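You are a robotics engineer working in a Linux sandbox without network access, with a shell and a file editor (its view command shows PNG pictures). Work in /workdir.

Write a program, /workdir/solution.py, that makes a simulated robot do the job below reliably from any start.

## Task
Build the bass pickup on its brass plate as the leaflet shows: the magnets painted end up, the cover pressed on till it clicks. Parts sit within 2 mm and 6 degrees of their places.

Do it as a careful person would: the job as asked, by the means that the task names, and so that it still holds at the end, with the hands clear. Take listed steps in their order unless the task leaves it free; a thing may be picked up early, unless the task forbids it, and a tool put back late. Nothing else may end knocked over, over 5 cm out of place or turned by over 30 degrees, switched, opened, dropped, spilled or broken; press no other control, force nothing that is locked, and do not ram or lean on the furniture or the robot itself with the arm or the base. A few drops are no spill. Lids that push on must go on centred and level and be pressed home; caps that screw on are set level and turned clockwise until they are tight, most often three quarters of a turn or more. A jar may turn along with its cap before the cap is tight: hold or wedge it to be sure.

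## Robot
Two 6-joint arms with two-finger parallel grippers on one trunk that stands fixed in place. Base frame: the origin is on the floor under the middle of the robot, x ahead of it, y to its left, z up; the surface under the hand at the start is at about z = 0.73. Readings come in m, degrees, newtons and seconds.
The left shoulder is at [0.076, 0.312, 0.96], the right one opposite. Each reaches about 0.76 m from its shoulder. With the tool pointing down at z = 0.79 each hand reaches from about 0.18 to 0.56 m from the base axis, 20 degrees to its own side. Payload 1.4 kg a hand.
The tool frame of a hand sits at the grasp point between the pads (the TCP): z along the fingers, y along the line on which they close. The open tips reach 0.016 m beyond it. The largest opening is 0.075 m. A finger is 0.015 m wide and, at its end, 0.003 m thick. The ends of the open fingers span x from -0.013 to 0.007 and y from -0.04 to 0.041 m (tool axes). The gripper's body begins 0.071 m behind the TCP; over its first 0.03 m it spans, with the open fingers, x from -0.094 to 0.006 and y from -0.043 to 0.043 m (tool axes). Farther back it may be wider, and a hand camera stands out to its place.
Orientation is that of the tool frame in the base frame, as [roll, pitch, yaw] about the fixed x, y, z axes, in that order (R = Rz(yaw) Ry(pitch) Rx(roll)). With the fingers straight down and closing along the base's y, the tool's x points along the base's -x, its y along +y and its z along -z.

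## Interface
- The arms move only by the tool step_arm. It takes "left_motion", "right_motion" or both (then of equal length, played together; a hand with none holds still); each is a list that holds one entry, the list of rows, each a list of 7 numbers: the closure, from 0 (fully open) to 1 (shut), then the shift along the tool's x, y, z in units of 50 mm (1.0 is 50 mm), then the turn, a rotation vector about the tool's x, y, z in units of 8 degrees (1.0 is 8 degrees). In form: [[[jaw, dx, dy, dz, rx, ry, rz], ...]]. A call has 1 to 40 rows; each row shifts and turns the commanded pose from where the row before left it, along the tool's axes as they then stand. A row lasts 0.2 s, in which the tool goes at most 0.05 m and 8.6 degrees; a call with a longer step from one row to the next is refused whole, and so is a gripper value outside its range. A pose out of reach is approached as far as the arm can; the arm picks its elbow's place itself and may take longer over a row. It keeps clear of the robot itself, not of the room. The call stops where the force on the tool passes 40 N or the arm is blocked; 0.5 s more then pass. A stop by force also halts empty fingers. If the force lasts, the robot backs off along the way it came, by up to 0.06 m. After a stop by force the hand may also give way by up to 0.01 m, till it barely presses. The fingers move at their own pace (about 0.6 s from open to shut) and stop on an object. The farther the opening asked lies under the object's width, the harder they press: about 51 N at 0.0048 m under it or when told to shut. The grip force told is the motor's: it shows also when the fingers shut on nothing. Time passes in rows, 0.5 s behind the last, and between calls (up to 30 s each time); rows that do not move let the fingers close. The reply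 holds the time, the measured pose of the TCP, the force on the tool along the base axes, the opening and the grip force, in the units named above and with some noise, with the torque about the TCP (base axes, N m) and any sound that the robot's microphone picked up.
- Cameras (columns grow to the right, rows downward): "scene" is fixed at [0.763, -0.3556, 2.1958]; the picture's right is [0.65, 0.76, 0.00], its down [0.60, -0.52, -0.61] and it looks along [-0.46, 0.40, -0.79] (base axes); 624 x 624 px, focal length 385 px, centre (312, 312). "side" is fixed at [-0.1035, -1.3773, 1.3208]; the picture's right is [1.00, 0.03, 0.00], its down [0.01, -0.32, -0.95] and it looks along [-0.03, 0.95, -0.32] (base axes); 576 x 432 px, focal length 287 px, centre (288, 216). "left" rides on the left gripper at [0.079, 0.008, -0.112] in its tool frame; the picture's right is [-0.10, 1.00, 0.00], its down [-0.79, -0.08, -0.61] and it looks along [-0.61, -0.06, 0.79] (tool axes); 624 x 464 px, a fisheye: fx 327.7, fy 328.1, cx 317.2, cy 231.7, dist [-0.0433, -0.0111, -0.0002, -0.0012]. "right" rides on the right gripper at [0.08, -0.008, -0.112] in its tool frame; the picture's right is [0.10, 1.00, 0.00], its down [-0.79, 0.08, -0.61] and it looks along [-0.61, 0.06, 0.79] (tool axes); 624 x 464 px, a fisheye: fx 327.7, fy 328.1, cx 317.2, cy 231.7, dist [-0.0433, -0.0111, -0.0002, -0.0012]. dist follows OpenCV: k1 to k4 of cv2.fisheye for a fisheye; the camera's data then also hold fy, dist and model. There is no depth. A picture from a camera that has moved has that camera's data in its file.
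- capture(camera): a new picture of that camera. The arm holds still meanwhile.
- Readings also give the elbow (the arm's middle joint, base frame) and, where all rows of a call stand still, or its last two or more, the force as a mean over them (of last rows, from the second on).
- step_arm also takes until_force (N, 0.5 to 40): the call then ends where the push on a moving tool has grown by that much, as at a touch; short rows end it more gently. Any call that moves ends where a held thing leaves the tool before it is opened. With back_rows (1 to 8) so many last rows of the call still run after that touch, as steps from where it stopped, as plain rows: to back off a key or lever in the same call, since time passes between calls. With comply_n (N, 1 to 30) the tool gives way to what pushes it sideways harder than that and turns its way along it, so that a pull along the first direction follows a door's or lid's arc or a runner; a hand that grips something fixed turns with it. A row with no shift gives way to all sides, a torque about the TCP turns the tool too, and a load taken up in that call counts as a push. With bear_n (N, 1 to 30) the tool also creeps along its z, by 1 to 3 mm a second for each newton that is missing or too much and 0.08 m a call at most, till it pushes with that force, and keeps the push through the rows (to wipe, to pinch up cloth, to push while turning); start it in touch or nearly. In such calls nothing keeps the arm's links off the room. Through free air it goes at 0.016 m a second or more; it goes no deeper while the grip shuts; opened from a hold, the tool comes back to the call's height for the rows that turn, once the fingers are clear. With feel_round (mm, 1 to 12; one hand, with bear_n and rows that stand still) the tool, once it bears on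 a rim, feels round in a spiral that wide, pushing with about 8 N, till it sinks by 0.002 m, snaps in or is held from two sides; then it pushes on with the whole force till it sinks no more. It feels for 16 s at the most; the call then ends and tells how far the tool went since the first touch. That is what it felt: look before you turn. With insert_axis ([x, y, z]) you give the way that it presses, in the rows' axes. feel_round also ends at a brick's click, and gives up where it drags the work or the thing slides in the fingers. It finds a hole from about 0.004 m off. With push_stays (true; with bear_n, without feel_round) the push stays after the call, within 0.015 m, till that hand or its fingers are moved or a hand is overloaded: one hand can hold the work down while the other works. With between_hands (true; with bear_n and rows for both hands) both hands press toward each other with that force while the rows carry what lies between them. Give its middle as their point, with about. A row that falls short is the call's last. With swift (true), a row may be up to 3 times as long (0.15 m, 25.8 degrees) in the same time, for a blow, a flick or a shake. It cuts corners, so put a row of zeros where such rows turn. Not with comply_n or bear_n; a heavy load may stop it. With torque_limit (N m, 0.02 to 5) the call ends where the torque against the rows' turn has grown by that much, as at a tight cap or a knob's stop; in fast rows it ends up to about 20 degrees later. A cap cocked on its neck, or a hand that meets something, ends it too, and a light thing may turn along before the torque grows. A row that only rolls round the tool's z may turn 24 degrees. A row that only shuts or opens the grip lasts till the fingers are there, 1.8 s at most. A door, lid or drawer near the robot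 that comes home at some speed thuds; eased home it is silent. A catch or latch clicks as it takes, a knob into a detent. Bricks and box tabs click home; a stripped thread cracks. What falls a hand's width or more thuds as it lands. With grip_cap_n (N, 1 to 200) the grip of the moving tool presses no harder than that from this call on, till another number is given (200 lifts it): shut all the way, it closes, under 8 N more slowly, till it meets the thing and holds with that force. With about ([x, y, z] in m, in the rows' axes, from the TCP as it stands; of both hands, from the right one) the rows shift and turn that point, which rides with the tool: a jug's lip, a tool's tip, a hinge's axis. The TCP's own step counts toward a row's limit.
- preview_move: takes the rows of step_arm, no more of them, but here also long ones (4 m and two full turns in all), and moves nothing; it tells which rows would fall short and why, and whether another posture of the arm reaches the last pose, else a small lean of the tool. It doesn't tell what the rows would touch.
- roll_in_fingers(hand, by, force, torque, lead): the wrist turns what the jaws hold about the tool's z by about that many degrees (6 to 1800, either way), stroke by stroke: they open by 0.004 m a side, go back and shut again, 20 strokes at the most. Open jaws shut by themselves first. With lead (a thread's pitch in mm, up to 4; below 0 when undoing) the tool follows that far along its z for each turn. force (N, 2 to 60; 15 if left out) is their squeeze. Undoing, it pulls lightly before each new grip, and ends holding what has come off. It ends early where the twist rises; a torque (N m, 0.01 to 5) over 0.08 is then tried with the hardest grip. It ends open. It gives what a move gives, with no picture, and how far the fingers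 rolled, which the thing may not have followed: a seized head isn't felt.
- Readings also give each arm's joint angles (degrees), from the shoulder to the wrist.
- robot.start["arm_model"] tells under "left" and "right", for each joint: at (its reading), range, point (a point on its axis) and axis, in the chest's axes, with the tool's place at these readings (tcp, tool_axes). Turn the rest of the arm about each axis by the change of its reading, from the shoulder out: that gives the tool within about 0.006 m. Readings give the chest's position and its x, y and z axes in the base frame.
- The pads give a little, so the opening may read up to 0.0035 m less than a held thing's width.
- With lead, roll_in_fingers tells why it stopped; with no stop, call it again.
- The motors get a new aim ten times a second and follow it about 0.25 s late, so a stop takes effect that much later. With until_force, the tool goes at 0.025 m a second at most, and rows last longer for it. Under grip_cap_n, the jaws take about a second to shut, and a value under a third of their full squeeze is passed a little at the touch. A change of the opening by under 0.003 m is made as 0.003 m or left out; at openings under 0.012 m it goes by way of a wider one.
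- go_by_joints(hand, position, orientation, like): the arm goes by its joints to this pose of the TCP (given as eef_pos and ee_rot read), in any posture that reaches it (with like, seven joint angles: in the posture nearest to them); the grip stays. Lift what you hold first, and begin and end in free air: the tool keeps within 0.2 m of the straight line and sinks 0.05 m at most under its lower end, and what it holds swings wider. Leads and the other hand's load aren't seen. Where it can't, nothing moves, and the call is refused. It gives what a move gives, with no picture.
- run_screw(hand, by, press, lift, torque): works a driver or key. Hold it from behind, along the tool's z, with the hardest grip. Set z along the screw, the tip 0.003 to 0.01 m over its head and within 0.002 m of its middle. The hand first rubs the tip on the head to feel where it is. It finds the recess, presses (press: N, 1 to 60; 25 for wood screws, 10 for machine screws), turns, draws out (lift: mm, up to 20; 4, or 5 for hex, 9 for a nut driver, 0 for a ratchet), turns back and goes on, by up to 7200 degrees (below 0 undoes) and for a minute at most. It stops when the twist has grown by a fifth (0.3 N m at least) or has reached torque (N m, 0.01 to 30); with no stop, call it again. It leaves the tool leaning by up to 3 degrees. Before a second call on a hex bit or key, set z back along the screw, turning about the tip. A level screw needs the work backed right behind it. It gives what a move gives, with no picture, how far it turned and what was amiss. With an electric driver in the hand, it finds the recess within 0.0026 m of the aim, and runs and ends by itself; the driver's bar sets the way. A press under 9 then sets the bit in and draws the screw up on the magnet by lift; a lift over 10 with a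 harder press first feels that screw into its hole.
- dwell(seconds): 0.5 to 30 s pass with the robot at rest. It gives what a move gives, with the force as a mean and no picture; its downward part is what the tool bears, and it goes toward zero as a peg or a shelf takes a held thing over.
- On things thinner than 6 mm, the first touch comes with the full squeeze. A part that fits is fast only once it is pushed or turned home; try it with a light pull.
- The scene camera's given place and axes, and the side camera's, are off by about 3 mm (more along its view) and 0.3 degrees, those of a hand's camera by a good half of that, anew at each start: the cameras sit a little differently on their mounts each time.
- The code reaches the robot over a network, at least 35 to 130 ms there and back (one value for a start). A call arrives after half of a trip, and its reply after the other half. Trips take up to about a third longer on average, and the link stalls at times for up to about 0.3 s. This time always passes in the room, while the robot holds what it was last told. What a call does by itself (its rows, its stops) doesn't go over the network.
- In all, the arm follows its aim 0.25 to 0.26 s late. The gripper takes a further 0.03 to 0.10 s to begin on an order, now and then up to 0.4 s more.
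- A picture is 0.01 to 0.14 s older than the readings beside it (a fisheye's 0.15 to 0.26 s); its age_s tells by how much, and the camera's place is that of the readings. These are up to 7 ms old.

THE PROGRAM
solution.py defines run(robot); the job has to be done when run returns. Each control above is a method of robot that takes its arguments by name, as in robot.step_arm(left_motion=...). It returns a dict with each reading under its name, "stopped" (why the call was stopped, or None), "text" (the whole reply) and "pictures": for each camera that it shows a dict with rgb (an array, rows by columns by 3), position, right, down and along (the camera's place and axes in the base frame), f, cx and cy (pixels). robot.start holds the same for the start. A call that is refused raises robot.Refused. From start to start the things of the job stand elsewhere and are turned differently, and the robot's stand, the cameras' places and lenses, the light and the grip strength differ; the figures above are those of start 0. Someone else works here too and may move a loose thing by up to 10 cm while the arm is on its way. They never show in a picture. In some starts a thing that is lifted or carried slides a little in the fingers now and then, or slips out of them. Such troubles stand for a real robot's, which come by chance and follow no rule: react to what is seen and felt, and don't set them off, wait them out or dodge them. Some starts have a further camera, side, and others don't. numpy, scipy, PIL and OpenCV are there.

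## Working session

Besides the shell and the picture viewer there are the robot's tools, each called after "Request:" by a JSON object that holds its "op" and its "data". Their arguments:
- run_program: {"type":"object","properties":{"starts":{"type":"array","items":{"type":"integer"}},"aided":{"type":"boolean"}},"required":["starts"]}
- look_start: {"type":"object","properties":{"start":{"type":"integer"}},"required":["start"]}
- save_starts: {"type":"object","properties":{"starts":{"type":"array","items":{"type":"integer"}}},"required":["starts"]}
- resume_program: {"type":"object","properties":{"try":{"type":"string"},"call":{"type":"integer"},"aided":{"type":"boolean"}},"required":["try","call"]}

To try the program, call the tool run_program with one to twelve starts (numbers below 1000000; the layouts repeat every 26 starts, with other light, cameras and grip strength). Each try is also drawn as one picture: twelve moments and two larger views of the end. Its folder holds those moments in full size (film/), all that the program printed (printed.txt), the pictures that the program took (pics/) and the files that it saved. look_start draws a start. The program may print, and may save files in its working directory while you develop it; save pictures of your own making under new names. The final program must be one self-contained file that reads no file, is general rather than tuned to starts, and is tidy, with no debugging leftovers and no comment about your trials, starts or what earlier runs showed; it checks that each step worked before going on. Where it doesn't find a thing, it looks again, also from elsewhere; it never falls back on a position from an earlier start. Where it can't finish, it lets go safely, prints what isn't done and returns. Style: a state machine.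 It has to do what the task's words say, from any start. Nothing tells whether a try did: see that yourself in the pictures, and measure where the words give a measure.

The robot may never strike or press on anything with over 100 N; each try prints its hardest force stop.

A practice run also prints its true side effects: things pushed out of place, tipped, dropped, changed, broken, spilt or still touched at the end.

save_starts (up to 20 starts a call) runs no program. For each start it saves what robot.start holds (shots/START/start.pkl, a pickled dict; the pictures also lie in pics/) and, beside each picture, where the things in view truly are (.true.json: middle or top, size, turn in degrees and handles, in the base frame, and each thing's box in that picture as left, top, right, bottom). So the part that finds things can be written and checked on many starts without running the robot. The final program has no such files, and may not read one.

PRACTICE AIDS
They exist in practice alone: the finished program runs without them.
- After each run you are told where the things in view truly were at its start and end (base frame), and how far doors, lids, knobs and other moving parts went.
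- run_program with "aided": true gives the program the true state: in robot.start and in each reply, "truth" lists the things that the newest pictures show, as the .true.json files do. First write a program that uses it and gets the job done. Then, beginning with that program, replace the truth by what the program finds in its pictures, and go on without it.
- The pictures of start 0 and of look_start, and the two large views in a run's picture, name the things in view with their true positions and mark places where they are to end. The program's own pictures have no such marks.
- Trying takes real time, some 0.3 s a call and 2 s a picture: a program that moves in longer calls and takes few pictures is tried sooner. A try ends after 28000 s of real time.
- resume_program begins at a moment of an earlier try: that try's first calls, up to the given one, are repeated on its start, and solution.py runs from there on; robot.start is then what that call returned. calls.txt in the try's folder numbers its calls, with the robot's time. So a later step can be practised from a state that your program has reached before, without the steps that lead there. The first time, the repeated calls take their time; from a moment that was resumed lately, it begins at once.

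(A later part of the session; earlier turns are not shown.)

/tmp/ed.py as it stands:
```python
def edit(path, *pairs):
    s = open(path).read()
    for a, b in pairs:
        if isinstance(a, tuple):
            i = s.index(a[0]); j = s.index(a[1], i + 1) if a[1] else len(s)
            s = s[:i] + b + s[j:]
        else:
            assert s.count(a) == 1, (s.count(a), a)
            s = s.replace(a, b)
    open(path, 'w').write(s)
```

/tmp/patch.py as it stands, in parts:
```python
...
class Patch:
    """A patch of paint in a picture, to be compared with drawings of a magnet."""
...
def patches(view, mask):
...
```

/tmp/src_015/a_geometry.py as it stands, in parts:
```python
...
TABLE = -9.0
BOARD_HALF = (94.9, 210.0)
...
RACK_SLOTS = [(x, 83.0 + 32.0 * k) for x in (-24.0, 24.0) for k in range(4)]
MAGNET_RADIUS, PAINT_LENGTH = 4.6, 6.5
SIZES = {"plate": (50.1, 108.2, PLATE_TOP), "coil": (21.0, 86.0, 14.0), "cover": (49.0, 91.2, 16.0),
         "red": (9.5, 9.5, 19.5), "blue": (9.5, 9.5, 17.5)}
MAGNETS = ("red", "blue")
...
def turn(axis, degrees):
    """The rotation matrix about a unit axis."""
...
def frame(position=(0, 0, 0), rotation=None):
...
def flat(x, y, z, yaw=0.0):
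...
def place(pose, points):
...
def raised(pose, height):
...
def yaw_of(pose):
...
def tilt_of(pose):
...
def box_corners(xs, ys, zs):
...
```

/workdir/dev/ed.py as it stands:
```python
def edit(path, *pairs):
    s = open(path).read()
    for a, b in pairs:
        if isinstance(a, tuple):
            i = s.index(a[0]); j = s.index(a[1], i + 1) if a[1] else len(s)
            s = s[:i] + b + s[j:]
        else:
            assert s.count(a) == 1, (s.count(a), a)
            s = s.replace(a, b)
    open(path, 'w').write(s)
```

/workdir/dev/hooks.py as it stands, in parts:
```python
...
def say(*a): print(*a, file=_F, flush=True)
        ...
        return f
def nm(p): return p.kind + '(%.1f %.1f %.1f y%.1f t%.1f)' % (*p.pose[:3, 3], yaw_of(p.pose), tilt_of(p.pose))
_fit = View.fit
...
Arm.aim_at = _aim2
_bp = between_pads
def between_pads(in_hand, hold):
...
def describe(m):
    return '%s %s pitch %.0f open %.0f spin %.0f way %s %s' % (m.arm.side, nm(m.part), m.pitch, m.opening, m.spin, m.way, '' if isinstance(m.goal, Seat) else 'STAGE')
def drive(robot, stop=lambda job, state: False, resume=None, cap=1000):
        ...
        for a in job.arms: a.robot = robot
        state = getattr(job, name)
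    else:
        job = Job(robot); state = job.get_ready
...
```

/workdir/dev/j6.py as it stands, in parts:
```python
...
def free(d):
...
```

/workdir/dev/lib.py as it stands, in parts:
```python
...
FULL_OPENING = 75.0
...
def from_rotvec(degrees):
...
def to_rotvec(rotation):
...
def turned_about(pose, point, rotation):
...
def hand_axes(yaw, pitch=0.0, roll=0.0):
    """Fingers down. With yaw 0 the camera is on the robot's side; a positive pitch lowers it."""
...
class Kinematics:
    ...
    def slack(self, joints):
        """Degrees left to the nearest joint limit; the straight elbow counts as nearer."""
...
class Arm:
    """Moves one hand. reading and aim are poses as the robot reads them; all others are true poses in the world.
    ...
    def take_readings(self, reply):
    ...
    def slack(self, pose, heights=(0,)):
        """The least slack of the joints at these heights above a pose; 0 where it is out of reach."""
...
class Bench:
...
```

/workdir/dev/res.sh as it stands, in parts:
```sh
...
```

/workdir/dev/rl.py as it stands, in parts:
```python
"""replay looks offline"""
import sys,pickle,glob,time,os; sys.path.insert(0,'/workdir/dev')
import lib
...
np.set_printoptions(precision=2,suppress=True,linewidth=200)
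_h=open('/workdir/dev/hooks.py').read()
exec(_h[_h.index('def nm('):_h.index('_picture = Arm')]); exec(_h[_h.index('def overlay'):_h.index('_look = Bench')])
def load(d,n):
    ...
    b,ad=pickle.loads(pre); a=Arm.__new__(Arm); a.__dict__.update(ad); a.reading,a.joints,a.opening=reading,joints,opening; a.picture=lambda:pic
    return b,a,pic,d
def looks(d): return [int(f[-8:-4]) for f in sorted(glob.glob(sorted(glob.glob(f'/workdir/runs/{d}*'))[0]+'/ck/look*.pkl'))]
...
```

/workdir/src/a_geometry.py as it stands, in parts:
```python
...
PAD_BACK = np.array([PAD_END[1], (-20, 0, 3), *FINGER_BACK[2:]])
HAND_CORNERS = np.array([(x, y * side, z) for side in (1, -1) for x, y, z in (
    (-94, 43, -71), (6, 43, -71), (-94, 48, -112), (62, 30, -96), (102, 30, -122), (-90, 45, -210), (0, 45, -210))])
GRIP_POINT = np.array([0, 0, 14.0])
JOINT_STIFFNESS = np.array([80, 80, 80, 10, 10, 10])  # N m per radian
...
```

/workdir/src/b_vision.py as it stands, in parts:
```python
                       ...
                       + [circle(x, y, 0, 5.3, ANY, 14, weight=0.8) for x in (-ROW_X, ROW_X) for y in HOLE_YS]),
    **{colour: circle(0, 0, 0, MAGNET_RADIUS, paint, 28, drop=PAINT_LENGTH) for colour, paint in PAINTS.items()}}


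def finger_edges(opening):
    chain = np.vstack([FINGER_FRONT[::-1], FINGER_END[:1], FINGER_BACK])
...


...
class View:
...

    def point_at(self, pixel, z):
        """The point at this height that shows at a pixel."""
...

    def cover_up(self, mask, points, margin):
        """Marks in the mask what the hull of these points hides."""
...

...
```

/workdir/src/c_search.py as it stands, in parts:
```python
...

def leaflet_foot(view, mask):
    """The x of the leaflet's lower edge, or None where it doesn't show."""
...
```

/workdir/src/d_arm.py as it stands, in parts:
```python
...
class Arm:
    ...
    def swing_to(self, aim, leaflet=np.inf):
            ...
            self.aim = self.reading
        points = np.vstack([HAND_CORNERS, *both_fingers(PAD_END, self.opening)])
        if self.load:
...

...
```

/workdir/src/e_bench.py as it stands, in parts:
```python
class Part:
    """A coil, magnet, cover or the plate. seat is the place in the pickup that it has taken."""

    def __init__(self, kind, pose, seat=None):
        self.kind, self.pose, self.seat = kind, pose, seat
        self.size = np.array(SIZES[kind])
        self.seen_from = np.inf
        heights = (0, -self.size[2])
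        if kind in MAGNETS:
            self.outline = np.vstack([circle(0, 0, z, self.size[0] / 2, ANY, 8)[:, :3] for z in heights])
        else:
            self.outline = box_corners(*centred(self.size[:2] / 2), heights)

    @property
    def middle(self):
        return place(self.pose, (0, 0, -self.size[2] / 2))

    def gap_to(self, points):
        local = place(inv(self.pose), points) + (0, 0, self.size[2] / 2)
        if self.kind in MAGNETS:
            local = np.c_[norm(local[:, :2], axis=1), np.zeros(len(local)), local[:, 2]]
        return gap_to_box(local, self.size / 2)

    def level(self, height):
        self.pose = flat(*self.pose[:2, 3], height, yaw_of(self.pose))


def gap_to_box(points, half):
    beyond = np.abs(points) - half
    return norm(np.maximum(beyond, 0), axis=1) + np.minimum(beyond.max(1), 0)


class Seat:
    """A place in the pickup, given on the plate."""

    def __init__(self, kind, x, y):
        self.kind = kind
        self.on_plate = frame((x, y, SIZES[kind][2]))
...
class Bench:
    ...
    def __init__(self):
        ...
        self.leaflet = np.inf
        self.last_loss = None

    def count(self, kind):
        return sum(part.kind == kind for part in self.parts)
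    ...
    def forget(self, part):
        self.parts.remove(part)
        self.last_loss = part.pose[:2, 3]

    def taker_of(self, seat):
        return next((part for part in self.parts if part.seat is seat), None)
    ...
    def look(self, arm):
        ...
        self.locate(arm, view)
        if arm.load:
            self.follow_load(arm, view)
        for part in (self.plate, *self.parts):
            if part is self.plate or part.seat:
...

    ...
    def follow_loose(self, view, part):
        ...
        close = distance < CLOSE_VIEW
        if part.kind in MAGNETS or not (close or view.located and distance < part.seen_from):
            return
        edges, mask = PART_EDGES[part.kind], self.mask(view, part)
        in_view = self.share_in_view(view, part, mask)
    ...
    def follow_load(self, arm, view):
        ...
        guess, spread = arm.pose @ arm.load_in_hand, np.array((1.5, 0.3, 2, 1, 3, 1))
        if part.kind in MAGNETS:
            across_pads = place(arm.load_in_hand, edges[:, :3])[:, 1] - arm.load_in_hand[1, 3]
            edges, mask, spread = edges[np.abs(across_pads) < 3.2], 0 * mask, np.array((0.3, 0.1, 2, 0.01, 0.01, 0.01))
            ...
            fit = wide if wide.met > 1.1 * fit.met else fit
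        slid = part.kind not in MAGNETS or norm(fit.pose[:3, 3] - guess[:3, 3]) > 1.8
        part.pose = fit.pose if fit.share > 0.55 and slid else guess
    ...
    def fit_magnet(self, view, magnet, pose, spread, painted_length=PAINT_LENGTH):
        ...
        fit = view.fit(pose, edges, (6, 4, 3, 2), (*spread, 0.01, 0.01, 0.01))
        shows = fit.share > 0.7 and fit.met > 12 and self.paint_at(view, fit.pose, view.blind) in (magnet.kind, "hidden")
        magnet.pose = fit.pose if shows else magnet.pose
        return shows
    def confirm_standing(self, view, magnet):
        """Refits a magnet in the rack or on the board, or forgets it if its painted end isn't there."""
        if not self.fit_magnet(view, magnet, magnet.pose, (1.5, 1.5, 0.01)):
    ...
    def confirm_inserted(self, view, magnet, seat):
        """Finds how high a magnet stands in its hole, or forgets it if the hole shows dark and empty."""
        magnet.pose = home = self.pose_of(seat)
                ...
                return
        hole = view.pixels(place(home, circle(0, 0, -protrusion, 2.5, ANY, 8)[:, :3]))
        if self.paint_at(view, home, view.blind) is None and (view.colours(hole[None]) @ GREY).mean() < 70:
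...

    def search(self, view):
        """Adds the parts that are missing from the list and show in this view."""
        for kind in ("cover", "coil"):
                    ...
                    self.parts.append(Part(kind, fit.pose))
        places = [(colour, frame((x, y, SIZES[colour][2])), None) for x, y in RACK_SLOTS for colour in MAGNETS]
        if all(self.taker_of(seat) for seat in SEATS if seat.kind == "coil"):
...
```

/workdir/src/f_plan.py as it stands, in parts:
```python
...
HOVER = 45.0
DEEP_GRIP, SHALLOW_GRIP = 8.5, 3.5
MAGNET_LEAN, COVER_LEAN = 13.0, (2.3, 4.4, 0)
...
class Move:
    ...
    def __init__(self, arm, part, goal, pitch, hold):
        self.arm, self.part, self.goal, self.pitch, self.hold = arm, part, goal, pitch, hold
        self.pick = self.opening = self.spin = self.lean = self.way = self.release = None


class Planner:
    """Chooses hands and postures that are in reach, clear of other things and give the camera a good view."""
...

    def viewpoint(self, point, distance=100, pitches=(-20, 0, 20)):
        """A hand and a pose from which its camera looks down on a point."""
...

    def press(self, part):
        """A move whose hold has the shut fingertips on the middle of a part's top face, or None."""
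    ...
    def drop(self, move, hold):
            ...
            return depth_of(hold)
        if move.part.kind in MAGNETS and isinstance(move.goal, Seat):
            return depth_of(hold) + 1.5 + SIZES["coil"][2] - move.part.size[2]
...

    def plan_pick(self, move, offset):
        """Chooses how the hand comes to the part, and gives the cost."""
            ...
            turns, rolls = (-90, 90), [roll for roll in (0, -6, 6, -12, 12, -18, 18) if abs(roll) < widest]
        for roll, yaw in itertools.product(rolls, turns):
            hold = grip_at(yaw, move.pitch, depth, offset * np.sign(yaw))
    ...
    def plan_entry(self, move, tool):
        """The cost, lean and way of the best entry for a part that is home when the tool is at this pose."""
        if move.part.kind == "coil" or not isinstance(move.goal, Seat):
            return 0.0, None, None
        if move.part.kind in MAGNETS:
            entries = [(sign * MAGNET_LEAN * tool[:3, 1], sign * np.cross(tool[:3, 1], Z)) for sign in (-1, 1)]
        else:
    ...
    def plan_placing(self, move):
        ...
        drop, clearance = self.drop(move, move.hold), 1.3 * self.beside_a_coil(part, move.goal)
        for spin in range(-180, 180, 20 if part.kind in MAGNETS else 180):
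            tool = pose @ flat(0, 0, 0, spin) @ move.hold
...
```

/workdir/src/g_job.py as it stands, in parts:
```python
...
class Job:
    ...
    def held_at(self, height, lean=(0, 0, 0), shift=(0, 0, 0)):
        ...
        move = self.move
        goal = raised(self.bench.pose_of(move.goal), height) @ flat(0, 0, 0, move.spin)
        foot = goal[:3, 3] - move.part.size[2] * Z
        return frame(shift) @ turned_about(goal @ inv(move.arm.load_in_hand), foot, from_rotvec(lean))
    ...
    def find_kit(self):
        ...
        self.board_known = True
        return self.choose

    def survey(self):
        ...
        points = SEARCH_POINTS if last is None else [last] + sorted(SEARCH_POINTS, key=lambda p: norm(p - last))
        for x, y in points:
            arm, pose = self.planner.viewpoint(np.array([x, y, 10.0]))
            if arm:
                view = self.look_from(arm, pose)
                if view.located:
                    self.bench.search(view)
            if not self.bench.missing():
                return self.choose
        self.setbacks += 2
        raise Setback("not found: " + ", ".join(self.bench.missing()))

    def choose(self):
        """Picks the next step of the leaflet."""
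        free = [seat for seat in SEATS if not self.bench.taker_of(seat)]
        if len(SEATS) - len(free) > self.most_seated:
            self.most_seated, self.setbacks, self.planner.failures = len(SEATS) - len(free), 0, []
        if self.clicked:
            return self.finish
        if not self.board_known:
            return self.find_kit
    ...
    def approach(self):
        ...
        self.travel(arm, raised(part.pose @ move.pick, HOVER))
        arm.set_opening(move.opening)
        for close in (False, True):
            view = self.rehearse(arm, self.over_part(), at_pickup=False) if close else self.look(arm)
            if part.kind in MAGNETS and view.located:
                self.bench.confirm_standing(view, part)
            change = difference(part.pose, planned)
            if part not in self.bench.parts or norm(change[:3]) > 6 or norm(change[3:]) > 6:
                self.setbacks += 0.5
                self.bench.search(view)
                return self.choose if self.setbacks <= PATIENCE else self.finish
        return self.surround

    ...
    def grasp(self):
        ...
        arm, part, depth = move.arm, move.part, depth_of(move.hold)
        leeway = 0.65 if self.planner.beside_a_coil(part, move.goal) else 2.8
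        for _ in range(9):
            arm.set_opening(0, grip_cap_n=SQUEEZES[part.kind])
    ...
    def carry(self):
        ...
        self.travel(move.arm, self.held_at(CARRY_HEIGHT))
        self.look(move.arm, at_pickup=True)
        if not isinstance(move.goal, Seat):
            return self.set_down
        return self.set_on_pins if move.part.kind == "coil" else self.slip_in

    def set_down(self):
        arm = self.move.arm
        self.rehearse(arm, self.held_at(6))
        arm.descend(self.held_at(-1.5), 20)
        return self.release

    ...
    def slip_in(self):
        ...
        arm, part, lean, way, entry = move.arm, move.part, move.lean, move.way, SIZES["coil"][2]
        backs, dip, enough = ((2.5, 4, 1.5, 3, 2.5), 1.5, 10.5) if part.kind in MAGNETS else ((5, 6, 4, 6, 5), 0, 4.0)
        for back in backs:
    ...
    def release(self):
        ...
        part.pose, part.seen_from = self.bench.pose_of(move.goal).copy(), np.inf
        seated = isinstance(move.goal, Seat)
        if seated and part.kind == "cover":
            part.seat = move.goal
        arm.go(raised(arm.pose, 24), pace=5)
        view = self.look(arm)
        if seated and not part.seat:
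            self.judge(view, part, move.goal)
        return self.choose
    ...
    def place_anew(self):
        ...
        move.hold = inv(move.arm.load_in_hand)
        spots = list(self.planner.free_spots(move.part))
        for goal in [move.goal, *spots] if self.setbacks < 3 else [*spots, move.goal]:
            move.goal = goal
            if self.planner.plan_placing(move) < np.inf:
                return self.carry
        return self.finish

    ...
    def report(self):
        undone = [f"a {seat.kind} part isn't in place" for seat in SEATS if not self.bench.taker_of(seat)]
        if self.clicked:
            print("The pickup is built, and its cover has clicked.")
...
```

```bash
cd /workdir; cp -r src /tmp/src_before_strays; python3 - <<'E'
import sys; sys.path.insert(0,'/workdir/dev')
from ed import edit
edit('src/a_geometry.py',
('''HAND_CORNERS = np.array([(x, y * side, z) for side in (1, -1) for x, y, z in (
    (-94, 43, -71), (6, 43, -71), (-94, 48, -112), (62, 30, -96), (102, 30, -122), (-90, 45, -210), (0, 45, -210))])
''','''HAND_EDGES = np.array([(x, y * side, z) for side in np.linspace(-1, 1, 9) for x, y, z in (
    (-94, 43, -71), (6, 43, -71), (-94, 48, -112), (62, 30, -96), (102, 30, -122), (-90, 45, -210), (0, 45, -210))])
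'''))
edit('src/d_arm.py',('HAND_CORNERS','HAND_EDGES'))
edit('src/b_vision.py',
(('    def point_at(self, pixel, z):','    def cover_up('),'''    def ray(self, pixel):
        spot = np.array([[(pixel - self.centre) / self.focal]])
        ray = np.r_[cv2.fisheye.undistortPoints(spot, np.eye(3), np.array(self.distortion)).ravel(), 1]
        return self.pose[:3, :3] @ ray / norm(ray)

    def point_at(self, pixel, z):
        """The point at this height that shows at a pixel."""
        ray = self.ray(pixel)
        return self.pose[:3, 3] + ray * (z - self.pose[2, 3]) / min(ray[2], -0.01)

'''))
edit('src/c_search.py',
('''def leaflet_foot(view, mask):''','''class Patch:
    """A patch of paint in a picture, to be compared with drawings of a magnet."""

    def __init__(self, view, kind, area, mask):
        self.view, self.kind = view, kind
        self.middle = np.argwhere(area).mean(0)[::-1]
        self.point = view.point_at(self.middle, 15)
        self.corner = left, top = np.maximum(self.middle.astype(int) - 55, 0)
        window = np.s_[top:top + 110, left:left + 110]
        self.area, self.seen, colours = area[window], mask[window] == 0, view.rgb[window]
        blue, greyness = colours[..., 2], colours[..., 2] / (colours[..., 0] + 5)
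        steel = np.minimum((greyness - np.median(greyness[self.seen])) / 0.1 - 1, (blue / blue[self.seen].mean() - 1) * 4)
        self.steel = np.clip(steel, -1, 1) * self.seen * ~np.any(list(painted(colours).values()), 0)

    def meets(self, other):
        """The point that shows in both patches, or None."""
        eyes = np.array([patch.view.pose[:3, 3] for patch in (self, other)])
        rays = np.array([patch.view.ray(patch.middle) for patch in (self, other)])
        if other.kind != self.kind or rays[0] @ rays[1] > np.cos(np.radians(15)):
            return None
        points = eyes + rays * np.linalg.lstsq(rays.T * (1, -1), eyes[1] - eyes[0], rcond=None)[0][:, None]
        return points.mean(0) if norm(points[0] - points[1]) < 3 and TABLE < points[0, 2] < 40 else None

    def compare(self, magnet):
        """How well a magnet accounts for the patch, and by what level shift it would do so better.

        A toppled magnet's steel mirrors the ceiling and shows light grey; an upright one's mirrors the ground.
        """
        end, length = magnet.painted_end, SIZES[self.kind][2]
        band = min(PAINT_LENGTH, length - SIZES["coil"][2]) if magnet.seat else PAINT_LENGTH
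        rims = self.view.pixels(place(end, MAGNET_RIM - np.outer((0, band, length), Z)[:, None]))
        rims = np.round((rims - self.corner) * 16).astype(np.int32)
        drawing = np.zeros(self.area.shape, np.uint8)
        for piece in (2, 1) if place(inv(end), self.view.pose[:3, 3])[2] > -band else (1, 2):
            cv2.fillConvexPoly(drawing, cv2.convexHull(np.vstack(rims[piece - 1:piece + 1])), piece, shift=4)
        paint = (drawing == 1) & self.seen
        if not paint.any():
            return 0.0, np.zeros(3)
        steel = self.steel[drawing == 2].sum() / self.area.sum() * magnet.toppled
        drawn_at, z = np.argwhere(paint).mean(0)[::-1] + self.corner, end[2, 3]
        return ((paint & self.area).sum() / (paint | self.area).sum() + 0.15 * steel,
                self.view.point_at(self.middle, z) - self.view.point_at(drawn_at, z))


def paint_patches(view, kind, mask):
    """The patches of a paint, on or near the board, that are about as large as a magnet's end."""
    _, labels, stats, middles = cv2.connectedComponentsWithStats((painted(view.rgb)[kind] & (mask == 0)).astype(np.uint8))
    for label in np.flatnonzero(stats[1:, cv2.CC_STAT_AREA] > 30) + 1:
        area, point = labels == label, view.point_at(middles[label], 15)
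        distance, colour = norm(point - view.pose[:3, 3]), np.median(view.rgb[area], 0)
        vivid, near = colour @ PAINTS[kind] > 0.25 * colour.max(), (np.abs(point[:2]) - BOARD_HALF).max() < 60
        if vivid and near and distance < 300 and 25 < area.sum() * (distance / view.focal[0]) ** 2 < 220:
            yield Patch(view, kind, area, mask)


def leaflet_foot(view, mask):'''))
edit('src/b_vision.py',
('''def finger_edges(opening):''','''MAGNET_RIM = circle(0, 0, 0, MAGNET_RADIUS - 0.2, ANY, 16)[:, :3]


def finger_edges(opening):'''),
('''for colour, paint in PAINTS.items()}}


MAGNET_RIM''','''for colour, paint in PAINTS.items()}}
MAGNET_RIM'''))
edit('src/e_bench.py',
(('class Part:','def gap_to_box'),'''class Part:
    """A coil, magnet, cover or the plate. seat is the place in the pickup that it has taken.

    A toppled magnet counts as a little bar, with y toward its painted end.
    """

    def __init__(self, kind, pose, seat=None, toppled=False):
        self.kind, self.pose, self.seat, self.toppled = kind, pose, seat, toppled
        self.round = kind in MAGNETS and not toppled
        self.size = np.array(SIZES[kind])[[0, 2, 1] if toppled else [0, 1, 2]]
        self.seen_from = np.inf
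        heights = (0, -self.size[2])
        if self.round:
            self.outline = np.vstack([circle(0, 0, z, self.size[0] / 2, ANY, 8)[:, :3] for z in heights])
        else:
            self.outline = box_corners(*centred(self.size[:2] / 2), heights)

    @property
    def middle(self):
        return place(self.pose, (0, 0, -self.size[2] / 2))

    @property
    def painted_end(self):
        """A magnet's end face, with z out of it."""
        return self.pose @ frame(self.size * (0, 0.5, -0.5), turn(X, -90)) if self.toppled else self.pose

    def gap_to(self, points):
        local = place(inv(self.pose), points) + (0, 0, self.size[2] / 2)
        if self.round:
            local = np.c_[norm(local[:, :2], axis=1), np.zeros(len(local)), local[:, 2]]
        return gap_to_box(local, self.size / 2)

    def level(self, height):
        self.pose = flat(*self.pose[:2, 3], height, yaw_of(self.pose))


'''),
('''        self.last_loss = part.pose[:2, 3]
''','''        self.last_loss = part.pose[:2, 3]
'''),
('''        if part.kind in MAGNETS or not (close or view.located and distance < part.seen_from):
            return
''','''        grazing = place(inv(part.pose), view.pose[:3, 3])[2] < 0.25 * distance
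        if part.kind in MAGNETS or grazing or not (close or view.located and distance < part.seen_from):
            return
'''),
('''        if arm.load:
            self.follow_load(arm, view)
''','''        if arm.load:
            self.follow_load(arm, view)
'''),
('''        if part.kind in MAGNETS:
            across_pads''','''        if part.toppled:
            part.pose = guess
            return
        if part.round:
            across_pads'''),
('''        slid = part.kind not in MAGNETS or''','''        slid = not part.round or'''),
('''        shows = fit.share > 0.7 and fit.met > 12 and self.paint_at(view, fit.pose, view.blind) in (magnet.kind, "hidden")
''','''        paint = self.paint_at(view, fit.pose, view.blind)
        shows = fit.met > 12 and fit.share > (0.7 if paint in (magnet.kind, "hidden") else 0.9)
'''),
('''or forgets it if the hole shows dark and empty."""''','''or forgets it if its painted end isn't there."""'''),
(('        hole = view.pixels(place(home, circle','    def search(self, view):'),'''        if self.paint_at(view, home, view.blind) not in (magnet.kind, "hidden"):
            self.forget(magnet)

'''),
('''        """Adds the parts that are missing from the list and show in this view."""''',
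 '''        """Adds a missing coil or cover that shows in this view, and magnets in the rack while none has gone astray."""'''),
(('        places = [(colour, frame((x, y, SIZES[colour][2])), None)',None),'''        for (x, y), colour in itertools.product(RACK_SLOTS, set(self.missing()) & set(MAGNETS) - self.astray):
            pose = frame((x, y, SIZES[colour][2]))
            if self.count(colour) < WANTED[colour] and self.gap_to(pose[None, :3, 3]) > 3:
                if self.paint_at(view, pose, self.mask(view)) == colour:
                    self.parts.append(Part(colour, pose))

    def search_for_strays(self, view, earlier):
        """Adds missing magnets whose paint shows in this view and in an earlier patch. Gives the patches left over."""
        left_over = []
        for colour in MAGNETS:
            mask = view.blind.copy()
            for magnet in (part for part in self.parts if part.kind == colour):
                paint = np.vstack([MAGNET_RIM, MAGNET_RIM - PAINT_LENGTH * Z])
                view.cover_up(mask, place(magnet.painted_end, paint)[::2], 2)
            for patch in paint_patches(view, colour, mask):
                strays = (self.account_for(patch, other) for other in earlier if colour in self.missing())
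                magnet = next(filter(None, strays), None)
                if magnet:
                    self.parts.insert(0, magnet)
                elif colour in self.missing():
                    left_over.append(patch)
        return left_over

    def account_for(self, *patches):
        """The magnet, in a hole, standing or toppled, that best accounts for two patches, or None."""
        kind, point = patches[0].kind, patches[0].meets(patches[1])
        if point is None or any(part.gap_to(point[None])[0] < 0 for part in self.parts if part.kind in MAGNETS):
            return None
        postures = [Part(kind, np.eye(4))] + [Part(kind, frame(rotation=turn(Z, yaw) @ turn(X, slope)), toppled=True)
                                              for yaw in range(0, 360, 10) for slope in (0, 20, -20)]
        for magnet in postures:
            magnet.pose = frame(point - place(magnet.painted_end, -PAINT_LENGTH / 2 * Z)) @ magnet.pose
            for _ in range(2):
                magnet.pose = frame(np.mean([patch.compare(magnet)[1] for patch in patches], 0)) @ magnet.pose
                magnet.pose = raised(magnet.pose, -self.gap_to(place(magnet.pose, magnet.outline)))
        postures += [Part(kind, frame((x, y, SIZES[kind][2]))) for x, y in RACK_SLOTS]
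        postures += [Part(kind, self.pose_of(seat), seat) for seat in SEATS if seat.kind == kind and not self.taker_of(seat)]
        merits = [np.mean([patch.compare(magnet)[0] for patch in patches]) - tilt_of(magnet.pose) / 200 for magnet in postures]
        return postures[np.argmax(merits)] if max(merits) > 0.45 else None


'''),
('''        self.last_loss = None

    def count''','''        self.last_loss, self.astray = None, set()

    def count'''),
('''        self.last_loss = part.pose[:2, 3]
''','''        self.last_loss = part.pose[:2, 3]
        self.astray.add(part.kind)
'''))
E
dev/build.sh dev/r1.py; cat >> dev/rl.py <<'E'
E
python3 - <<'E'
import sys; sys.path.insert(0,'/workdir/dev')
from ed import edit
edit('/workdir/dev/rl.py',('''    return b,a,pic,d''','''    b.__dict__.setdefault('astray',set())
    for p in b.parts+[b.plate]:
        p.__dict__.setdefault('toppled',False); p.__dict__.setdefault('round',p.kind in MAGNETS)
    return b,a,pic,d'''))
E
cat > dev/t16.py <<'E'
import sys; sys.path.insert(0,'/workdir/dev')
from rl import *
run=sys.argv[1]; V=[]
for n in sys.argv[2:]:
    b,a,pic,d=load(run,n); v=b.look(a); V.append((n,v,b))
for (n,v,b),(m,w,_) in itertools.combinations(V,2):
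    out=[]; t=time.time()
    for k in MAGNETS:
        for p in paint_patches(v,k,v.blind):
            for q in paint_patches(w,k,w.blind):
                g=b.account_for(p,q)
                if g: out.append('%s%s(%.0f %.0f %.0f%s)'%(k[0],'L' if g.toppled else '*' if g.seat else 'S',*g.middle,' y%.0f t%.0f'%(yaw_of(g.pose)%360,tilt_of(g.pose)) if g.toppled else ''))
    print(n,m,*sorted(out),'%.1fs'%(time.time()-t),flush=True)
E
python3 dev/t16.py 021_start9 272 276 284 292 301 306
```

```text
272 276 bL(-15 100 11 y140 t0) bL(1 95 11 y100 t0) bS(-9 41 25) bS(1 -4 25) rL(-9 72 11 y20 t0) rS(-6 24 26) rS(2 -15 26) 1.5s
272 284 0.1s
272 292 bL(1 95 11 y100 t0) bS(-9 41 25) bS(1 -4 25) rL(-10 72 11 y10 t0) rL(2 63 10 y170 t20) rS(-6 24 26) rS(2 -15 26) 1.5s
272 301 bL(-15 99 11 y140 t0) bL(1 94 11 y100 t0) rL(-10 71 11 y10 t0) rL(3 64 10 y160 t20) 0.8s
272 306 bL(-14 100 11 y140 t0) bL(1 95 11 y100 t0) bS(-9 41 25) rL(-9 72 11 y20 t0) rL(3 63 10 y160 t20) rS(-6 24 26) 1.2s
276 284 bL(-14 99 11 y130 t0) bL(2 95 11 y100 t0) bS(-9 41 25) bS(1 -4 25) rL(-9 72 11 y20 t0) rS(-6 24 26) rS(2 -16 26) 1.4s
276 292 bL(1 96 11 y110 t0) bS(-9 41 25) bS(1 -3 25) rL(-8 72 11 y20 t0) rS(-6 24 26) rS(2 -15 26) 1.2s
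276 301 bL(-15 100 11 y140 t0) bL(2 93 11 y90 t0) rL(-9 72 11 y20 t0) 0.7s
276 306 bL(-14 99 11 y130 t0) bL(2 95 11 y100 t0) bS(-9 41 25) rL(-9 72 11 y20 t0) rS(-6 24 26) 1.1s
284 292 bL(1 95 11 y100 t0) bS(-8 41 25) bS(1 -3 25) rL(-8 72 11 y20 t0) rL(2 63 10 y170 t20) rS(-6 24 26) rS(2 -15 26) 1.4s
284 301 bL(-15 99 11 y140 t0) bL(1 93 11 y90 t0) rL(-4 63 11 y210 t0) rL(-9 72 11 y20 t0) 0.8s
284 306 bL(-14 99 11 y130 t0) bL(1 94 11 y100 t0) bS(-8 41 25) rL(-9 72 11 y20 t0) rL(2 63 10 y170 t20) rS(-6 24 26) 1.3s
292 301 bL(1 94 11 y100 t0) rL(-10 71 11 y10 t0) rL(2 64 10 y170 t20) 0.6s
292 306 bL(1 95 11 y100 t0) bS(-9 41 25) rL(-8 72 11 y20 t0) rL(3 63 10 y160 t20) rS(-6 24 26) 1.0s
301 306 bL(-14 99 11 y130 t0) bL(1 94 11 y100 t0) rL(-9 72 11 y20 t0) rL(2 63 10 y160 t20) 0.8s
```

```bash
cd /workdir; python3 - <<'E'
import sys; sys.path.insert(0,'/workdir/dev')
from ed import edit
edit('src/f_plan.py',
('HAND_CORNERS','HAND_EDGES'),
('''DEEP_GRIP, SHALLOW_GRIP = 8.5, 3.5''','''DEEP_GRIP, SHALLOW_GRIP, TOPPLED_GRIP = 8.5, 3.5, 8.0'''),
('''        self.pick = self.opening = self.spin = self.lean = self.way = self.release = None
''','''        self.pick = self.opening = self.spin = self.lean = self.way = self.release = None
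        self.to_seat = isinstance(goal, Seat)
        self.stands_up = part.toppled and goal is not None and tilt_of(goal) > 45
'''),
(('    def viewpoint(','    def press('),'''    def viewpoint(self, point, distance=100, pitches=(-20, 0, 20), shunned=()):
        """A hand and a pose from which its camera looks down on a point, away from the shunned places."""
        options = [(np.inf, -1, None, None)]
        for arm, pitch, yaw in itertools.product(self.arms, pitches, range(-120, 121, 30)):
            axes = hand_axes(yaw, pitch)
            tool = frame(point - axes @ (0, 0, distance), axes)
            if self.bench.gap_to(hand_points(tool, FULL_OPENING)) > 0.3 * distance:
                sameness = sum(max(120 - norm((tool @ arm.mount)[:3, 3] - eye), 0) for eye in shunned)
                options.append((abs(pitch - pitches[0]) + sameness + self.strain(arm, tool, (0,)), len(options), arm, tool))
        return min(options)[2:]

'''),
('''        if move.part.kind in MAGNETS and isinstance(move.goal, Seat):''','''        if move.part.round and move.to_seat:'''),
(('    def plan_pick(','        for roll, yaw in'),'''    def plan_pick(self, move, offset, yaws):
        """Chooses how the hand comes to the part, and gives the cost."""
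        part, depth, least = move.part, depth_of(move.hold), np.inf
        widest = 1 if part.round else np.degrees((depth - 2.3) / (part.size[0] / 2))
        rolls = [roll for roll in (0, -6, 6, -12, 12, -18, 18) if abs(roll) < widest]
'''),
('''itertools.product(rolls, turns):''','''itertools.product(rolls, yaws):'''),
('''        if move.part.kind == "coil" or not isinstance(move.goal, Seat):''','''        if move.part.kind == "coil" or not move.to_seat:'''),
('''        if move.part.kind in MAGNETS:
            entries''','''        if move.part.round:
            entries'''),
(('        for spin in range(-180, 180, 20 if part.kind',None),'''        spins = range(-180, 180, 20) if part.round or move.stands_up else (0,) if part.toppled else (-180, 0)
        for spin in spins:
            tool = part.spun(pose, spin) @ move.hold
            cost = self.strain(arm, raised(tool, drop)) + abs(spin) / 60 * part.round
            if cost < least:
                strain, lean, way = self.plan_entry(move, tool)
                release, crowding = self.room(raised(tool, drop + clearance), part, (6, 4) if move.to_seat else (14, 9, 6))
                if cost + strain + crowding < least:
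                    least = cost + strain + crowding
                    move.spin, move.lean, move.way, move.release = spin, lean, way, release
        return least

    def grips(self, part, goal):
        """The depth of the grips that suit a move, their best pitch and all pitches, and their offsets along the part."""
        usual = [pitch for pitch in PITCHES if pitch <= 42]
        if self.beside_a_coil(part, goal):
            return SHALLOW_GRIP, 0, [pitch for pitch in PITCHES if pitch <= 28], (0, -8, 8)
        if part.toppled:
            return (TOPPLED_GRIP, -41, (-41, -37), (2.5,)) if tilt_of(goal) > 45 else (TOPPLED_GRIP, -24, usual, (0,))
        if part.round:
            return DEEP_GRIP, -24, usual, (0,)
        if isinstance(goal, Seat):
            return DEEP_GRIP, -24, usual, (0, -8, 8, -16, 16)
        return DEEP_GRIP, -24, PITCHES, (0, -10, 10, -20, 20, -30, 30)

    def plan(self, part, goal):
        """The cost of the best move of a part to its goal, and that move or None."""
        depth, best_pitch, pitches, offsets = self.grips(part, goal)
        sides = [(90,), (-90,)] if part.toppled else [(90, *range(-180, 180, 20))] if part.round else [(90, -90)]
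        grips = [(abs(pitch - best_pitch) * 0.35 + abs(offset) + self.dislike(arm, pitch), arm, pitch, offset, yaws)
                 for arm, pitch, offset, yaws in itertools.product(self.arms, pitches, offsets, sides)]
        least, best = np.inf, None
        for awkwardness, arm, pitch, offset, yaws in sorted(grips, key=lambda grip: grip[0]):
            if awkwardness + 20 > least:
                break
            move = Move(arm, part, goal, pitch, grip_at(yaws[0], pitch, depth, offset * np.sign(yaws[0])))
            cost = awkwardness + self.plan_placing(move)
            if cost + 6 < least:
                cost += self.plan_pick(move, offset, yaws)
                if cost < least and self.plan_placing(move) < np.inf:
                    least, best = cost, move
        return least, best

    def free_spots(self, part):
        """Poses on the board where a part has room to be put down as it is."""
        yaws = (0,) if part.round else range(-180, 180, 45) if part.toppled else (0, 45, -45, 90)
        for (x, y), yaw in itertools.product(FREE_SPOTS, yaws):
            pose = flat(x, y, part.size[2], yaw)
            ground = box_corners(*[np.linspace(-half, half, 12) for half in part.size[:2] / 2], [7 - part.size[2]])
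            points = place(pose, ground)
            if (np.abs(points[:, :2]) < BOARD_HALF).all() and self.bench.gap_to(points, but=part) > 6.9:
                yield pose

    def plan_onward(self, part, seat):
        """Plans the move of a part to its seat or, if it has toppled, to a spot where it stands up."""
        if not part.toppled:
            return self.plan(part, seat)
        spots = [spot @ inv(part.painted_end) @ part.pose for spot in self.free_spots(Part(part.kind, part.pose))]
        plans = (self.plan(part, spot) for spot in sorted(spots, key=lambda spot: spot[0, 3])[:3])
        return next((plan for plan in plans if plan[1]), (np.inf, None))

    def plan_detour(self, part, seat):
        """The move of a part to a spot from which it can be taken onward, or None."""
        detours = []
        for spot in self.free_spots(part):
            onward = self.plan_onward(Part(part.kind, spot, toppled=part.toppled), seat)[0]
            cost, move = self.plan(part, spot) if onward < np.inf else (np.inf, None)
            detours += [(cost + onward, len(detours), move)] if move else []
            if len(detours) == 5:
                break
        return min(detours)[2] if detours else None

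    def plan_for(self, seat):
        """A move that fills a seat, or one that brings a part nearer to that, or None.

        Only the first coil can be gripped deep, so that should be the one that is harder to reach.
        """
        parts = [part for part in self.bench.parts if part.kind == seat.kind and not part.seat]
        if seat.kind == "coil":
            plans = [plan for plan in (self.plan_onward(part, seat) for part in parts) if plan[1]]
            if plans:
                return max(plans, key=lambda plan: plan[0])[1]
        moves = (self.plan_onward(part, seat)[1] or self.plan_detour(part, seat) for part in parts)
        return next(filter(None, moves), None)
'''))
edit('src/e_bench.py',
('''    def level(self, height):''','''    def spun(self, pose, spin):
        """A pose for this part, turned about the vertical through its middle."""
        return turned_about(pose, place(pose, (0, 0, -self.size[2] / 2)), turn(Z, spin))

    def level(self, height):'''))
edit('src/g_job.py',
('''        goal = raised(self.bench.pose_of(move.goal), height) @ flat(0, 0, 0, move.spin)
''','''        goal = move.part.spun(raised(self.bench.pose_of(move.goal), height), move.spin)
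'''),
(('        for x, y in points:','        self.setbacks += 2'),'''        for x, y in points:
            point, eyes, patches = np.array([x, y, 10.0]), [], []
            while not eyes or patches and len(eyes) < 4:
                arm, pose = self.planner.viewpoint(point, 80, shunned=eyes)
                if not arm:
                    break
                view = self.look_from(arm, pose)
                eyes.append(view.pose[:3, 3])
                if view.located:
                    self.bench.search(view)
                    patches += self.bench.search_for_strays(view, patches)
                if not self.bench.missing():
                    return self.choose
                point = patches[-1].point if patches else point
'''),
('''        if self.clicked:
            return self.finish
''','''        if self.clicked or self.setbacks > PATIENCE:
            return self.finish
'''),
('''            if part.kind in MAGNETS and view.located:
                self.bench.confirm_standing''','''            if part.round and view.located:
                self.bench.confirm_standing'''),
('''                return self.choose if self.setbacks <= PATIENCE else self.finish
''','''                return self.choose
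'''),
('''        leeway = 0.65 if self.planner.beside_a_coil(part, move.goal) else 2.8
''','''        leeway = 0.65 if self.planner.beside_a_coil(part, move.goal) else 1.5 if part.toppled else 2.8
'''),
('''            arm.set_opening(move.opening)
            if part not in self.bench.parts or not 0.5 < abs(excess) < 8:
                break
            arm.aim_at(raised(arm.aim, 0.8 * excess), pace=3)
''','''            missed = excess > -min(leeway, 1.5) and not arm.grips(part)
            arm.set_opening(move.opening)
            if missed or part not in self.bench.parts or abs(excess) > 8:
                break
            arm.aim_at(raised(arm.aim, 0.8 * excess), pace=3)
        if part.kind in MAGNETS:
            self.bench.forget(part)
'''),
('''        self.look(move.arm, at_pickup=True)
        if not isinstance(move.goal, Seat):
            return self.set_down
''','''        self.look(move.arm, at_pickup=move.to_seat)
        if not move.to_seat:
            return self.set_down
'''),
('''        self.rehearse(arm, self.held_at(6))
        arm.descend(self.held_at(-1.5), 20)
''','''        self.setbacks += 0.5
        self.rehearse(arm, self.held_at(8), at_pickup=False)
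        arm.descend(self.held_at(-2), 20)
'''),
('''((2.5, 4, 1.5, 3, 2.5), 1.5, 10.5) if part.kind in MAGNETS else''','''((2.5, 4, 1.5, 3, 2.5), 1.5, 10.5) if part.round else'''),
('''        seated = isinstance(move.goal, Seat)
        if seated and part.kind == "cover":
            part.seat = move.goal
        arm.go(raised(arm.pose, 24), pace=5)
        view = self.look(arm)
        if seated and not part.seat:
''','''        if move.to_seat and part.kind == "cover":
            part.seat = move.goal
        if part.toppled:
            self.bench.forget(part)
        arm.go(raised(arm.pose, 24), pace=5)
        view = self.look(arm)
        if move.to_seat and not part.seat:
'''),
('''        spots = list(self.planner.free_spots(move.part))
        for goal in [move.goal, *spots] if self.setbacks < 3 else [*spots, move.goal]:
            move.goal = goal
            if self.planner.plan_placing(move) < np.inf:
                return self.carry
''','''        spots = list(self.planner.free_spots(move.part))
        for goal in [move.goal, *spots] if self.setbacks < 3 else [*spots, move.goal]:
            self.move = Move(move.arm, move.part, goal, move.pitch, move.hold)
            if self.planner.plan_placing(self.move) < np.inf:
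                return self.carry
'''),
('''        undone = [f"a {seat.kind} part isn't in place" for seat in SEATS if not self.bench.taker_of(seat)]
''','''        free = [seat.kind for seat in SEATS if not self.bench.taker_of(seat)]
        undone = [f"{free.count(kind)} of {WANTED[kind]} {kind} parts not in place" for kind in dict.fromkeys(free)]
'''))
edit('src/e_bench.py',('''        self.parts.remove(part)
''','''        self.parts = [other for other in self.parts if other is not part]
'''))
E
dev/build.sh dev/r1.py
cat > dev/sim2.py <<'E'
"""planner on toppled magnets: sim2.py starts"""
import sys; sys.path.insert(0,'/workdir/dev')
from sim import *
for s in map(int,sys.argv[1:]):
    rng=np.random.default_rng(s)
    for trial in range(6):
        arms,b,c=setup(s); P=Planner(arms,b); t0=time.time()
        b.parts=[p for p in b.parts if p.kind!='coil']
        for seat in SEATS[:2]: b.parts.append(Part('coil',b.pose_of(seat),seat))
        k=rng.integers(8); out=[]
        for seat in SEATS[2:2+k]:
            p=[p for p in b.parts if p.kind==seat.kind and not p.seat][0]; p.pose=b.pose_of(seat); p.seat=seat
        seat=SEATS[2+k]; b.parts.remove([p for p in b.parts if p.kind==seat.kind and not p.seat][0])
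        while True:
            m=Part(seat.kind,flat(rng.uniform(-25,25),rng.uniform(0,170),40,rng.uniform(-180,180)),toppled=True)
            for _ in range(8): m.pose=raised(m.pose,-b.gap_to(place(m.pose,m.outline)))
            if min(abs(m.pose[2,3]-h) for h in (15.7,26.1))<.2 and b.gap_to(m.middle[None])<5.2 and b.gap_to(m.middle[None])>4.5: break
        b.parts.insert(0,m); out.append('k%d (%.0f %.0f %.0f y%.0f)'%(k,*m.pose[:3,3],yaw_of(m.pose)))
        for _ in range(4):
            mv=P.plan_for(seat)
            if not mv: out.append('NONE'); break
            if mv.part is not m: out.append('OTHER'); break
            if mv.to_seat: out.append('seat'); break
            g=m.spun(mv.goal,mv.spin)
            out.append('%s:%sp%d@(%.0f %.0f y%.0f)s%.0f/%.0f'%('UP' if mv.stands_up else 'LAY',mv.arm.side[0],mv.pitch,*g[:2,3],yaw_of(g@mv.hold),mv.arm.slack(m.pose@mv.pick),mv.arm.slack(g@mv.hold)))
            m.pose=g
            if mv.stands_up: b.parts.remove(m); m=Part(m.kind,flat(*m.painted_end[:3,3])); b.parts.insert(0,m)
        print(s,c,*out,'%.0fs'%(time.time()-t0),flush=True)
E
(timeout 500 python3 dev/sim2.py 0 3 > /tmp/a1.txt 2>&1 &); timeout 500 python3 dev/sim2.py 7 4; sleep 5; cat /tmp/a1.txt
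```

```text
7 (550, 100) k7 (20 132 16 y-99) LAY:lp20@(-68 130 y90)s20/15 UP:lp-41@(-66 2 y-30)s26/47 seat 108s
7 (550, 100) k5 (-10 149 16 y-178) LAY:lp-24@(-68 130 y90)s17/29 UP:lp-37@(-67 1 y-10)s13/47 seat 107s
7 (550, 100) k3 (15 80 16 y-71) LAY:lp20@(-68 130 y90)s17/15 UP:lp-41@(-66 2 y-30)s26/47 seat 115s
7 (550, 100) k6 (-11 43 26 y-20) UP:lp-37@(-71 134 y-50)s10/47 seat 2s
7 (550, 100) k3 (3 169 16 y105) LAY:lp10@(-68 130 y-90)s14/28 UP:lp-41@(-66 2 y-30)s26/47 seat 107s
0 (550, -50) k6 (11 92 16 y157) LAY:rp42@(-45 -130 y90)s15/26 UP:rp-37@(-71 126 y50)s25/35 seat 78s
0 (550, -50) k5 (-23 124 16 y-117) LAY:lp20@(-68 130 y-135)s19/7 UP:lp-41@(-66 2 y-30)s23/35 seat 179s
0 (550, -50) k0 (-24 21 26 y61) UP:rp-41@(-71 126 y50)s8/33 seat 4s
0 (550, -50) k6 (7 105 16 y-42) LAY:rp42@(-68 130 y90)s19/18 UP:lp-41@(-66 2 y-30)s16/35 seat 169s
```

```bash
cd /workdir; python3 - <<'E'
import sys; sys.path.insert(0,'/workdir/dev')
from ed import edit
edit('src/f_plan.py',
(('    def grips(self, part, goal):','    def free_spots('),'''    def grips(self, part, goal):
        """The grips that suit a move: their depth, best pitch, all pitches, offsets along the part, and sets of yaws."""
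        usual, either = [pitch for pitch in PITCHES if pitch <= 42], [(90, -90)]
        if self.beside_a_coil(part, goal):
            return SHALLOW_GRIP, 0, [pitch for pitch in PITCHES if pitch <= 28], (0, -8, 8), either
        if part.toppled and tilt_of(goal) > 45:
            return TOPPLED_GRIP, -41, (-41, -37), (2.5,), [(90,)]
        if part.toppled:
            return TOPPLED_GRIP, -24, usual, (0,), [(90,), (-90,)]
        if part.round:
            return DEEP_GRIP, -24, usual, (0,), [range(-180, 180, 20)]
        if isinstance(goal, Seat):
            return DEEP_GRIP, -24, usual, (0, -8, 8, -16, 16), either
        return DEEP_GRIP, -24, PITCHES, (0, -10, 10, -20, 20, -30, 30), either

    def plan(self, part, goal):
        """The cost of the best move of a part to its goal, and that move or None."""
        depth, best_pitch, pitches, offsets, sides = self.grips(part, goal)
        grips = [(abs(pitch - best_pitch) * 0.35 + abs(offset) + self.dislike(arm, pitch), arm, pitch, offset, yaws)
                 for arm, pitch, offset, yaws in itertools.product(self.arms, pitches, offsets, sides)]
        least, best = np.inf, None
        for awkwardness, arm, pitch, offset, yaws in sorted(grips, key=lambda grip: grip[0]):
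            if awkwardness + 20 > least:
                break
            move = Move(arm, part, goal, pitch, grip_at(90, pitch, depth, offset))
            if part.toppled or awkwardness + self.plan_placing(move) + 6 < least:
                cost = awkwardness + self.plan_pick(move, offset, yaws)
                cost += self.plan_placing(move) if cost < least else 0
                if cost < least:
                    least, best = cost, move
        return least, best

'''))
edit('dev/hooks.py',('''        state = getattr(job, name)
''','''        job.bench.__dict__.setdefault('astray', set())
        for p in job.bench.parts + [job.bench.plate]: p.__dict__.setdefault('toppled', False); p.__dict__.setdefault('round', p.kind in MAGNETS)
        if job.move and not hasattr(job.move, 'to_seat'): job.move.to_seat = isinstance(job.move.goal, Seat); job.move.stands_up = False
        state = getattr(job, name)
'''),
('''def nm(p): return p.kind + ''','''def nm(p): return p.kind + '~' * getattr(p, 'toppled', 0) + '''),
('''m.way, '' if isinstance(m.goal, Seat) else 'STAGE')''','''m.way, '' if isinstance(m.goal, Seat) else 'STAGE %s%s' % (m.goal[:2, 3], ' UP' * int(m.stands_up)))'''),
('''_bp = between_pads''','''_acc = Bench.account_for
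def _acc2(self, *patches):
    m = _acc(self, *patches)
    if m: say('  STRAY', nm(m), '*' if m.seat else '', 'middle', m.middle)
    return m
Bench.account_for = _acc2
_bp = between_pads'''))
E
cat > dev/drop.py <<'E'
RNG = np.random.default_rng(int(robot_seed) if (robot_seed := 'SEED').isdigit() else 0)
def play(self, aims, **options):
    k = getattr(self, 'drop_at', None)
    if k is None: return _play(self, aims, **options)
    self.drop_at = None; rows, commanded = [], self.aim; k = int(k * len(aims)); aims = aims[:k + 5]
    if len(aims) > 40: _play(self, aims[:-30]); k -= len(aims) - 30; aims = aims[-30:]; commanded = self.aim
    c = round(1 - (self.load.size[0] + 10) / 75, 3)
    for i, aim in enumerate(aims):
        step = inv(commanded) @ aim; row = np.round(np.r_[step[:3, 3] / 50, to_rotvec(step[:3, :3]) / 8], 3)
        commanded = commanded @ frame(row[:3] * 50, from_rotvec(row[3:] * 8)); rows.append([1.0 if i < k else c] + row.tolist())
    self.take_readings(self.robot.step_arm(**{self.side + "_motion": [rows]})); self.aim = commanded; self.closure = c
    self.take_readings(self.robot.dwell(seconds=0.7))
    say('DROPPED', self.load.kind, 'at row', k, 'of', len(aims), 'hand', self.pose[:3, 3])
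_play = Arm.play; Arm.play = play
DONE = set(); _travel = Job.travel; _carry = Job.carry
def travel(self, arm, pose):
    m = self.move
    if arm.load and m.to_seat and SEATS.index(m.goal) in DROPS and SEATS.index(m.goal) not in DONE:
        DONE.add(SEATS.index(m.goal)); self.use(arm); self.rise(arm); arm.drop_at = RNG.uniform(0.05, 0.8)
    _travel(self, arm, pose)
Job.travel = travel
E
(cat dev/drop.py; echo "DROPS = range(2, 10)
def run(robot):
    drive(robot, resume='RESUME', cap=2400, stop=lambda job, state: state.__name__ == 'inspect')") > dev/r10.py
dev/res.sh dev/r10.py 020_start27 97 choose 1; timeout 300 python3 dev/sim2.py 7
```

```text
7 (550, 100) k7 (20 132 16 y-99) LAY:lp20@(-68 130 y90)s20/15 UP:lp-41@(-66 2 y-30)s26/47 seat 27s
7 (550, 100) k5 (-10 149 16 y-178) LAY:lp-24@(-68 130 y90)s17/29 UP:lp-37@(-67 1 y-10)s13/47 seat 23s
7 (550, 100) k3 (15 80 16 y-71) LAY:lp20@(-68 130 y90)s17/15 UP:lp-41@(-66 2 y-30)s26/47 seat 28s
7 (550, 100) k6 (-11 43 26 y-20) UP:lp-37@(-71 134 y-50)s10/47 seat 1s
7 (550, 100) k3 (3 169 16 y105) LAY:lp10@(-68 130 y-90)s14/28 UP:lp-41@(-66 2 y-30)s26/47 seat 28s
7 (550, 100) k4 (6 168 16 y-102) LAY:lp10@(-68 130 y90)s13/20 UP:lp-41@(-66 2 y-30)s26/47 seat 28s
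```

Request:
{"op": "resume_program", "data": {"try": "020_start27", "call": 97, "aided": true}}

```text
start 27: the program ran to its end; ended at 873 s after 251 calls; force stops 0; side effects: none; picture: runs/022_start27/film.png
truly, at the start (base frame, m): wound coil middle [0.604, -0.11, 0.744], turned -164.0 degrees; wound coil middle [0.483, -0.239, 0.737], turned 26.0 degrees; black pickup cover middle [0.488, -0.121, 0.747], turned -64.0 degrees; brass pickup plate middle [0.5, 0.0, 0.743], turned -90.0 degrees; pickup kit board middle [0.5, 0.0, 0.738], turned -90.0 degrees
truly, at the end (base frame, m): wound coil middle [0.51, 0.002, 0.749], turned -90.0 degrees; wound coil middle [0.488, 0.002, 0.749], turned 90.0 degrees; blue pole magnet middle [0.523, 0.148, 0.748], turned -90.0 degrees; red pole magnet middle [0.488, -0.007, 0.752], turned -88.0 degrees; red pole magnet middle [0.488, 0.092, 0.751], turned -155.0 degrees; blue pole magnet middle [0.475, 0.18, 0.748], turned -90.0 degrees; blue pole magnet middle [0.523, 0.116, 0.748], turned -90.0 degrees; red pole magnet middle [0.511, 0.012, 0.752], turned -87.0 degrees; red pole magnet middle [0.511, -0.008, 0.752], turned -88.0 degrees; blue pole magnet middle [0.475, 0.084, 0.748], turned -90.0 degrees; black pickup cover middle [0.488, -0.12, 0.747], turned -64.0 degrees; yellow band t-shirt middle [0.605, 0.464, 0.765], its own corners (two of the hem, then the upper outer ends) [[0.6, 0.383, 0.732], [0.582, 0.459, 0.731], [0.703, 0.48, 0.731], [0.532, 0.403, 0.733]], the middle of its top edge [0.658, 0.556, 0.732], 17% lying open; orange cloth middle [0.669, -0.414, 0.749], its own corners [[0.575, -0.448, 0.731], [0.646, -0.493, 0.731], [0.696, -0.379, 0.753], [0.62,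 -0.387, 0.731]], 22% lying open; pickup kit board middle [0.499, 0.001, 0.738], turned -90.0 degrees; brass pickup plate middle [0.499, 0.002, 0.743], turned -90.0 degrees
Not done: 1 of 4 red parts not in place; 4 of 4 blue parts not in place; 1 of 1 cover parts not in place (no way to take the red part).
```

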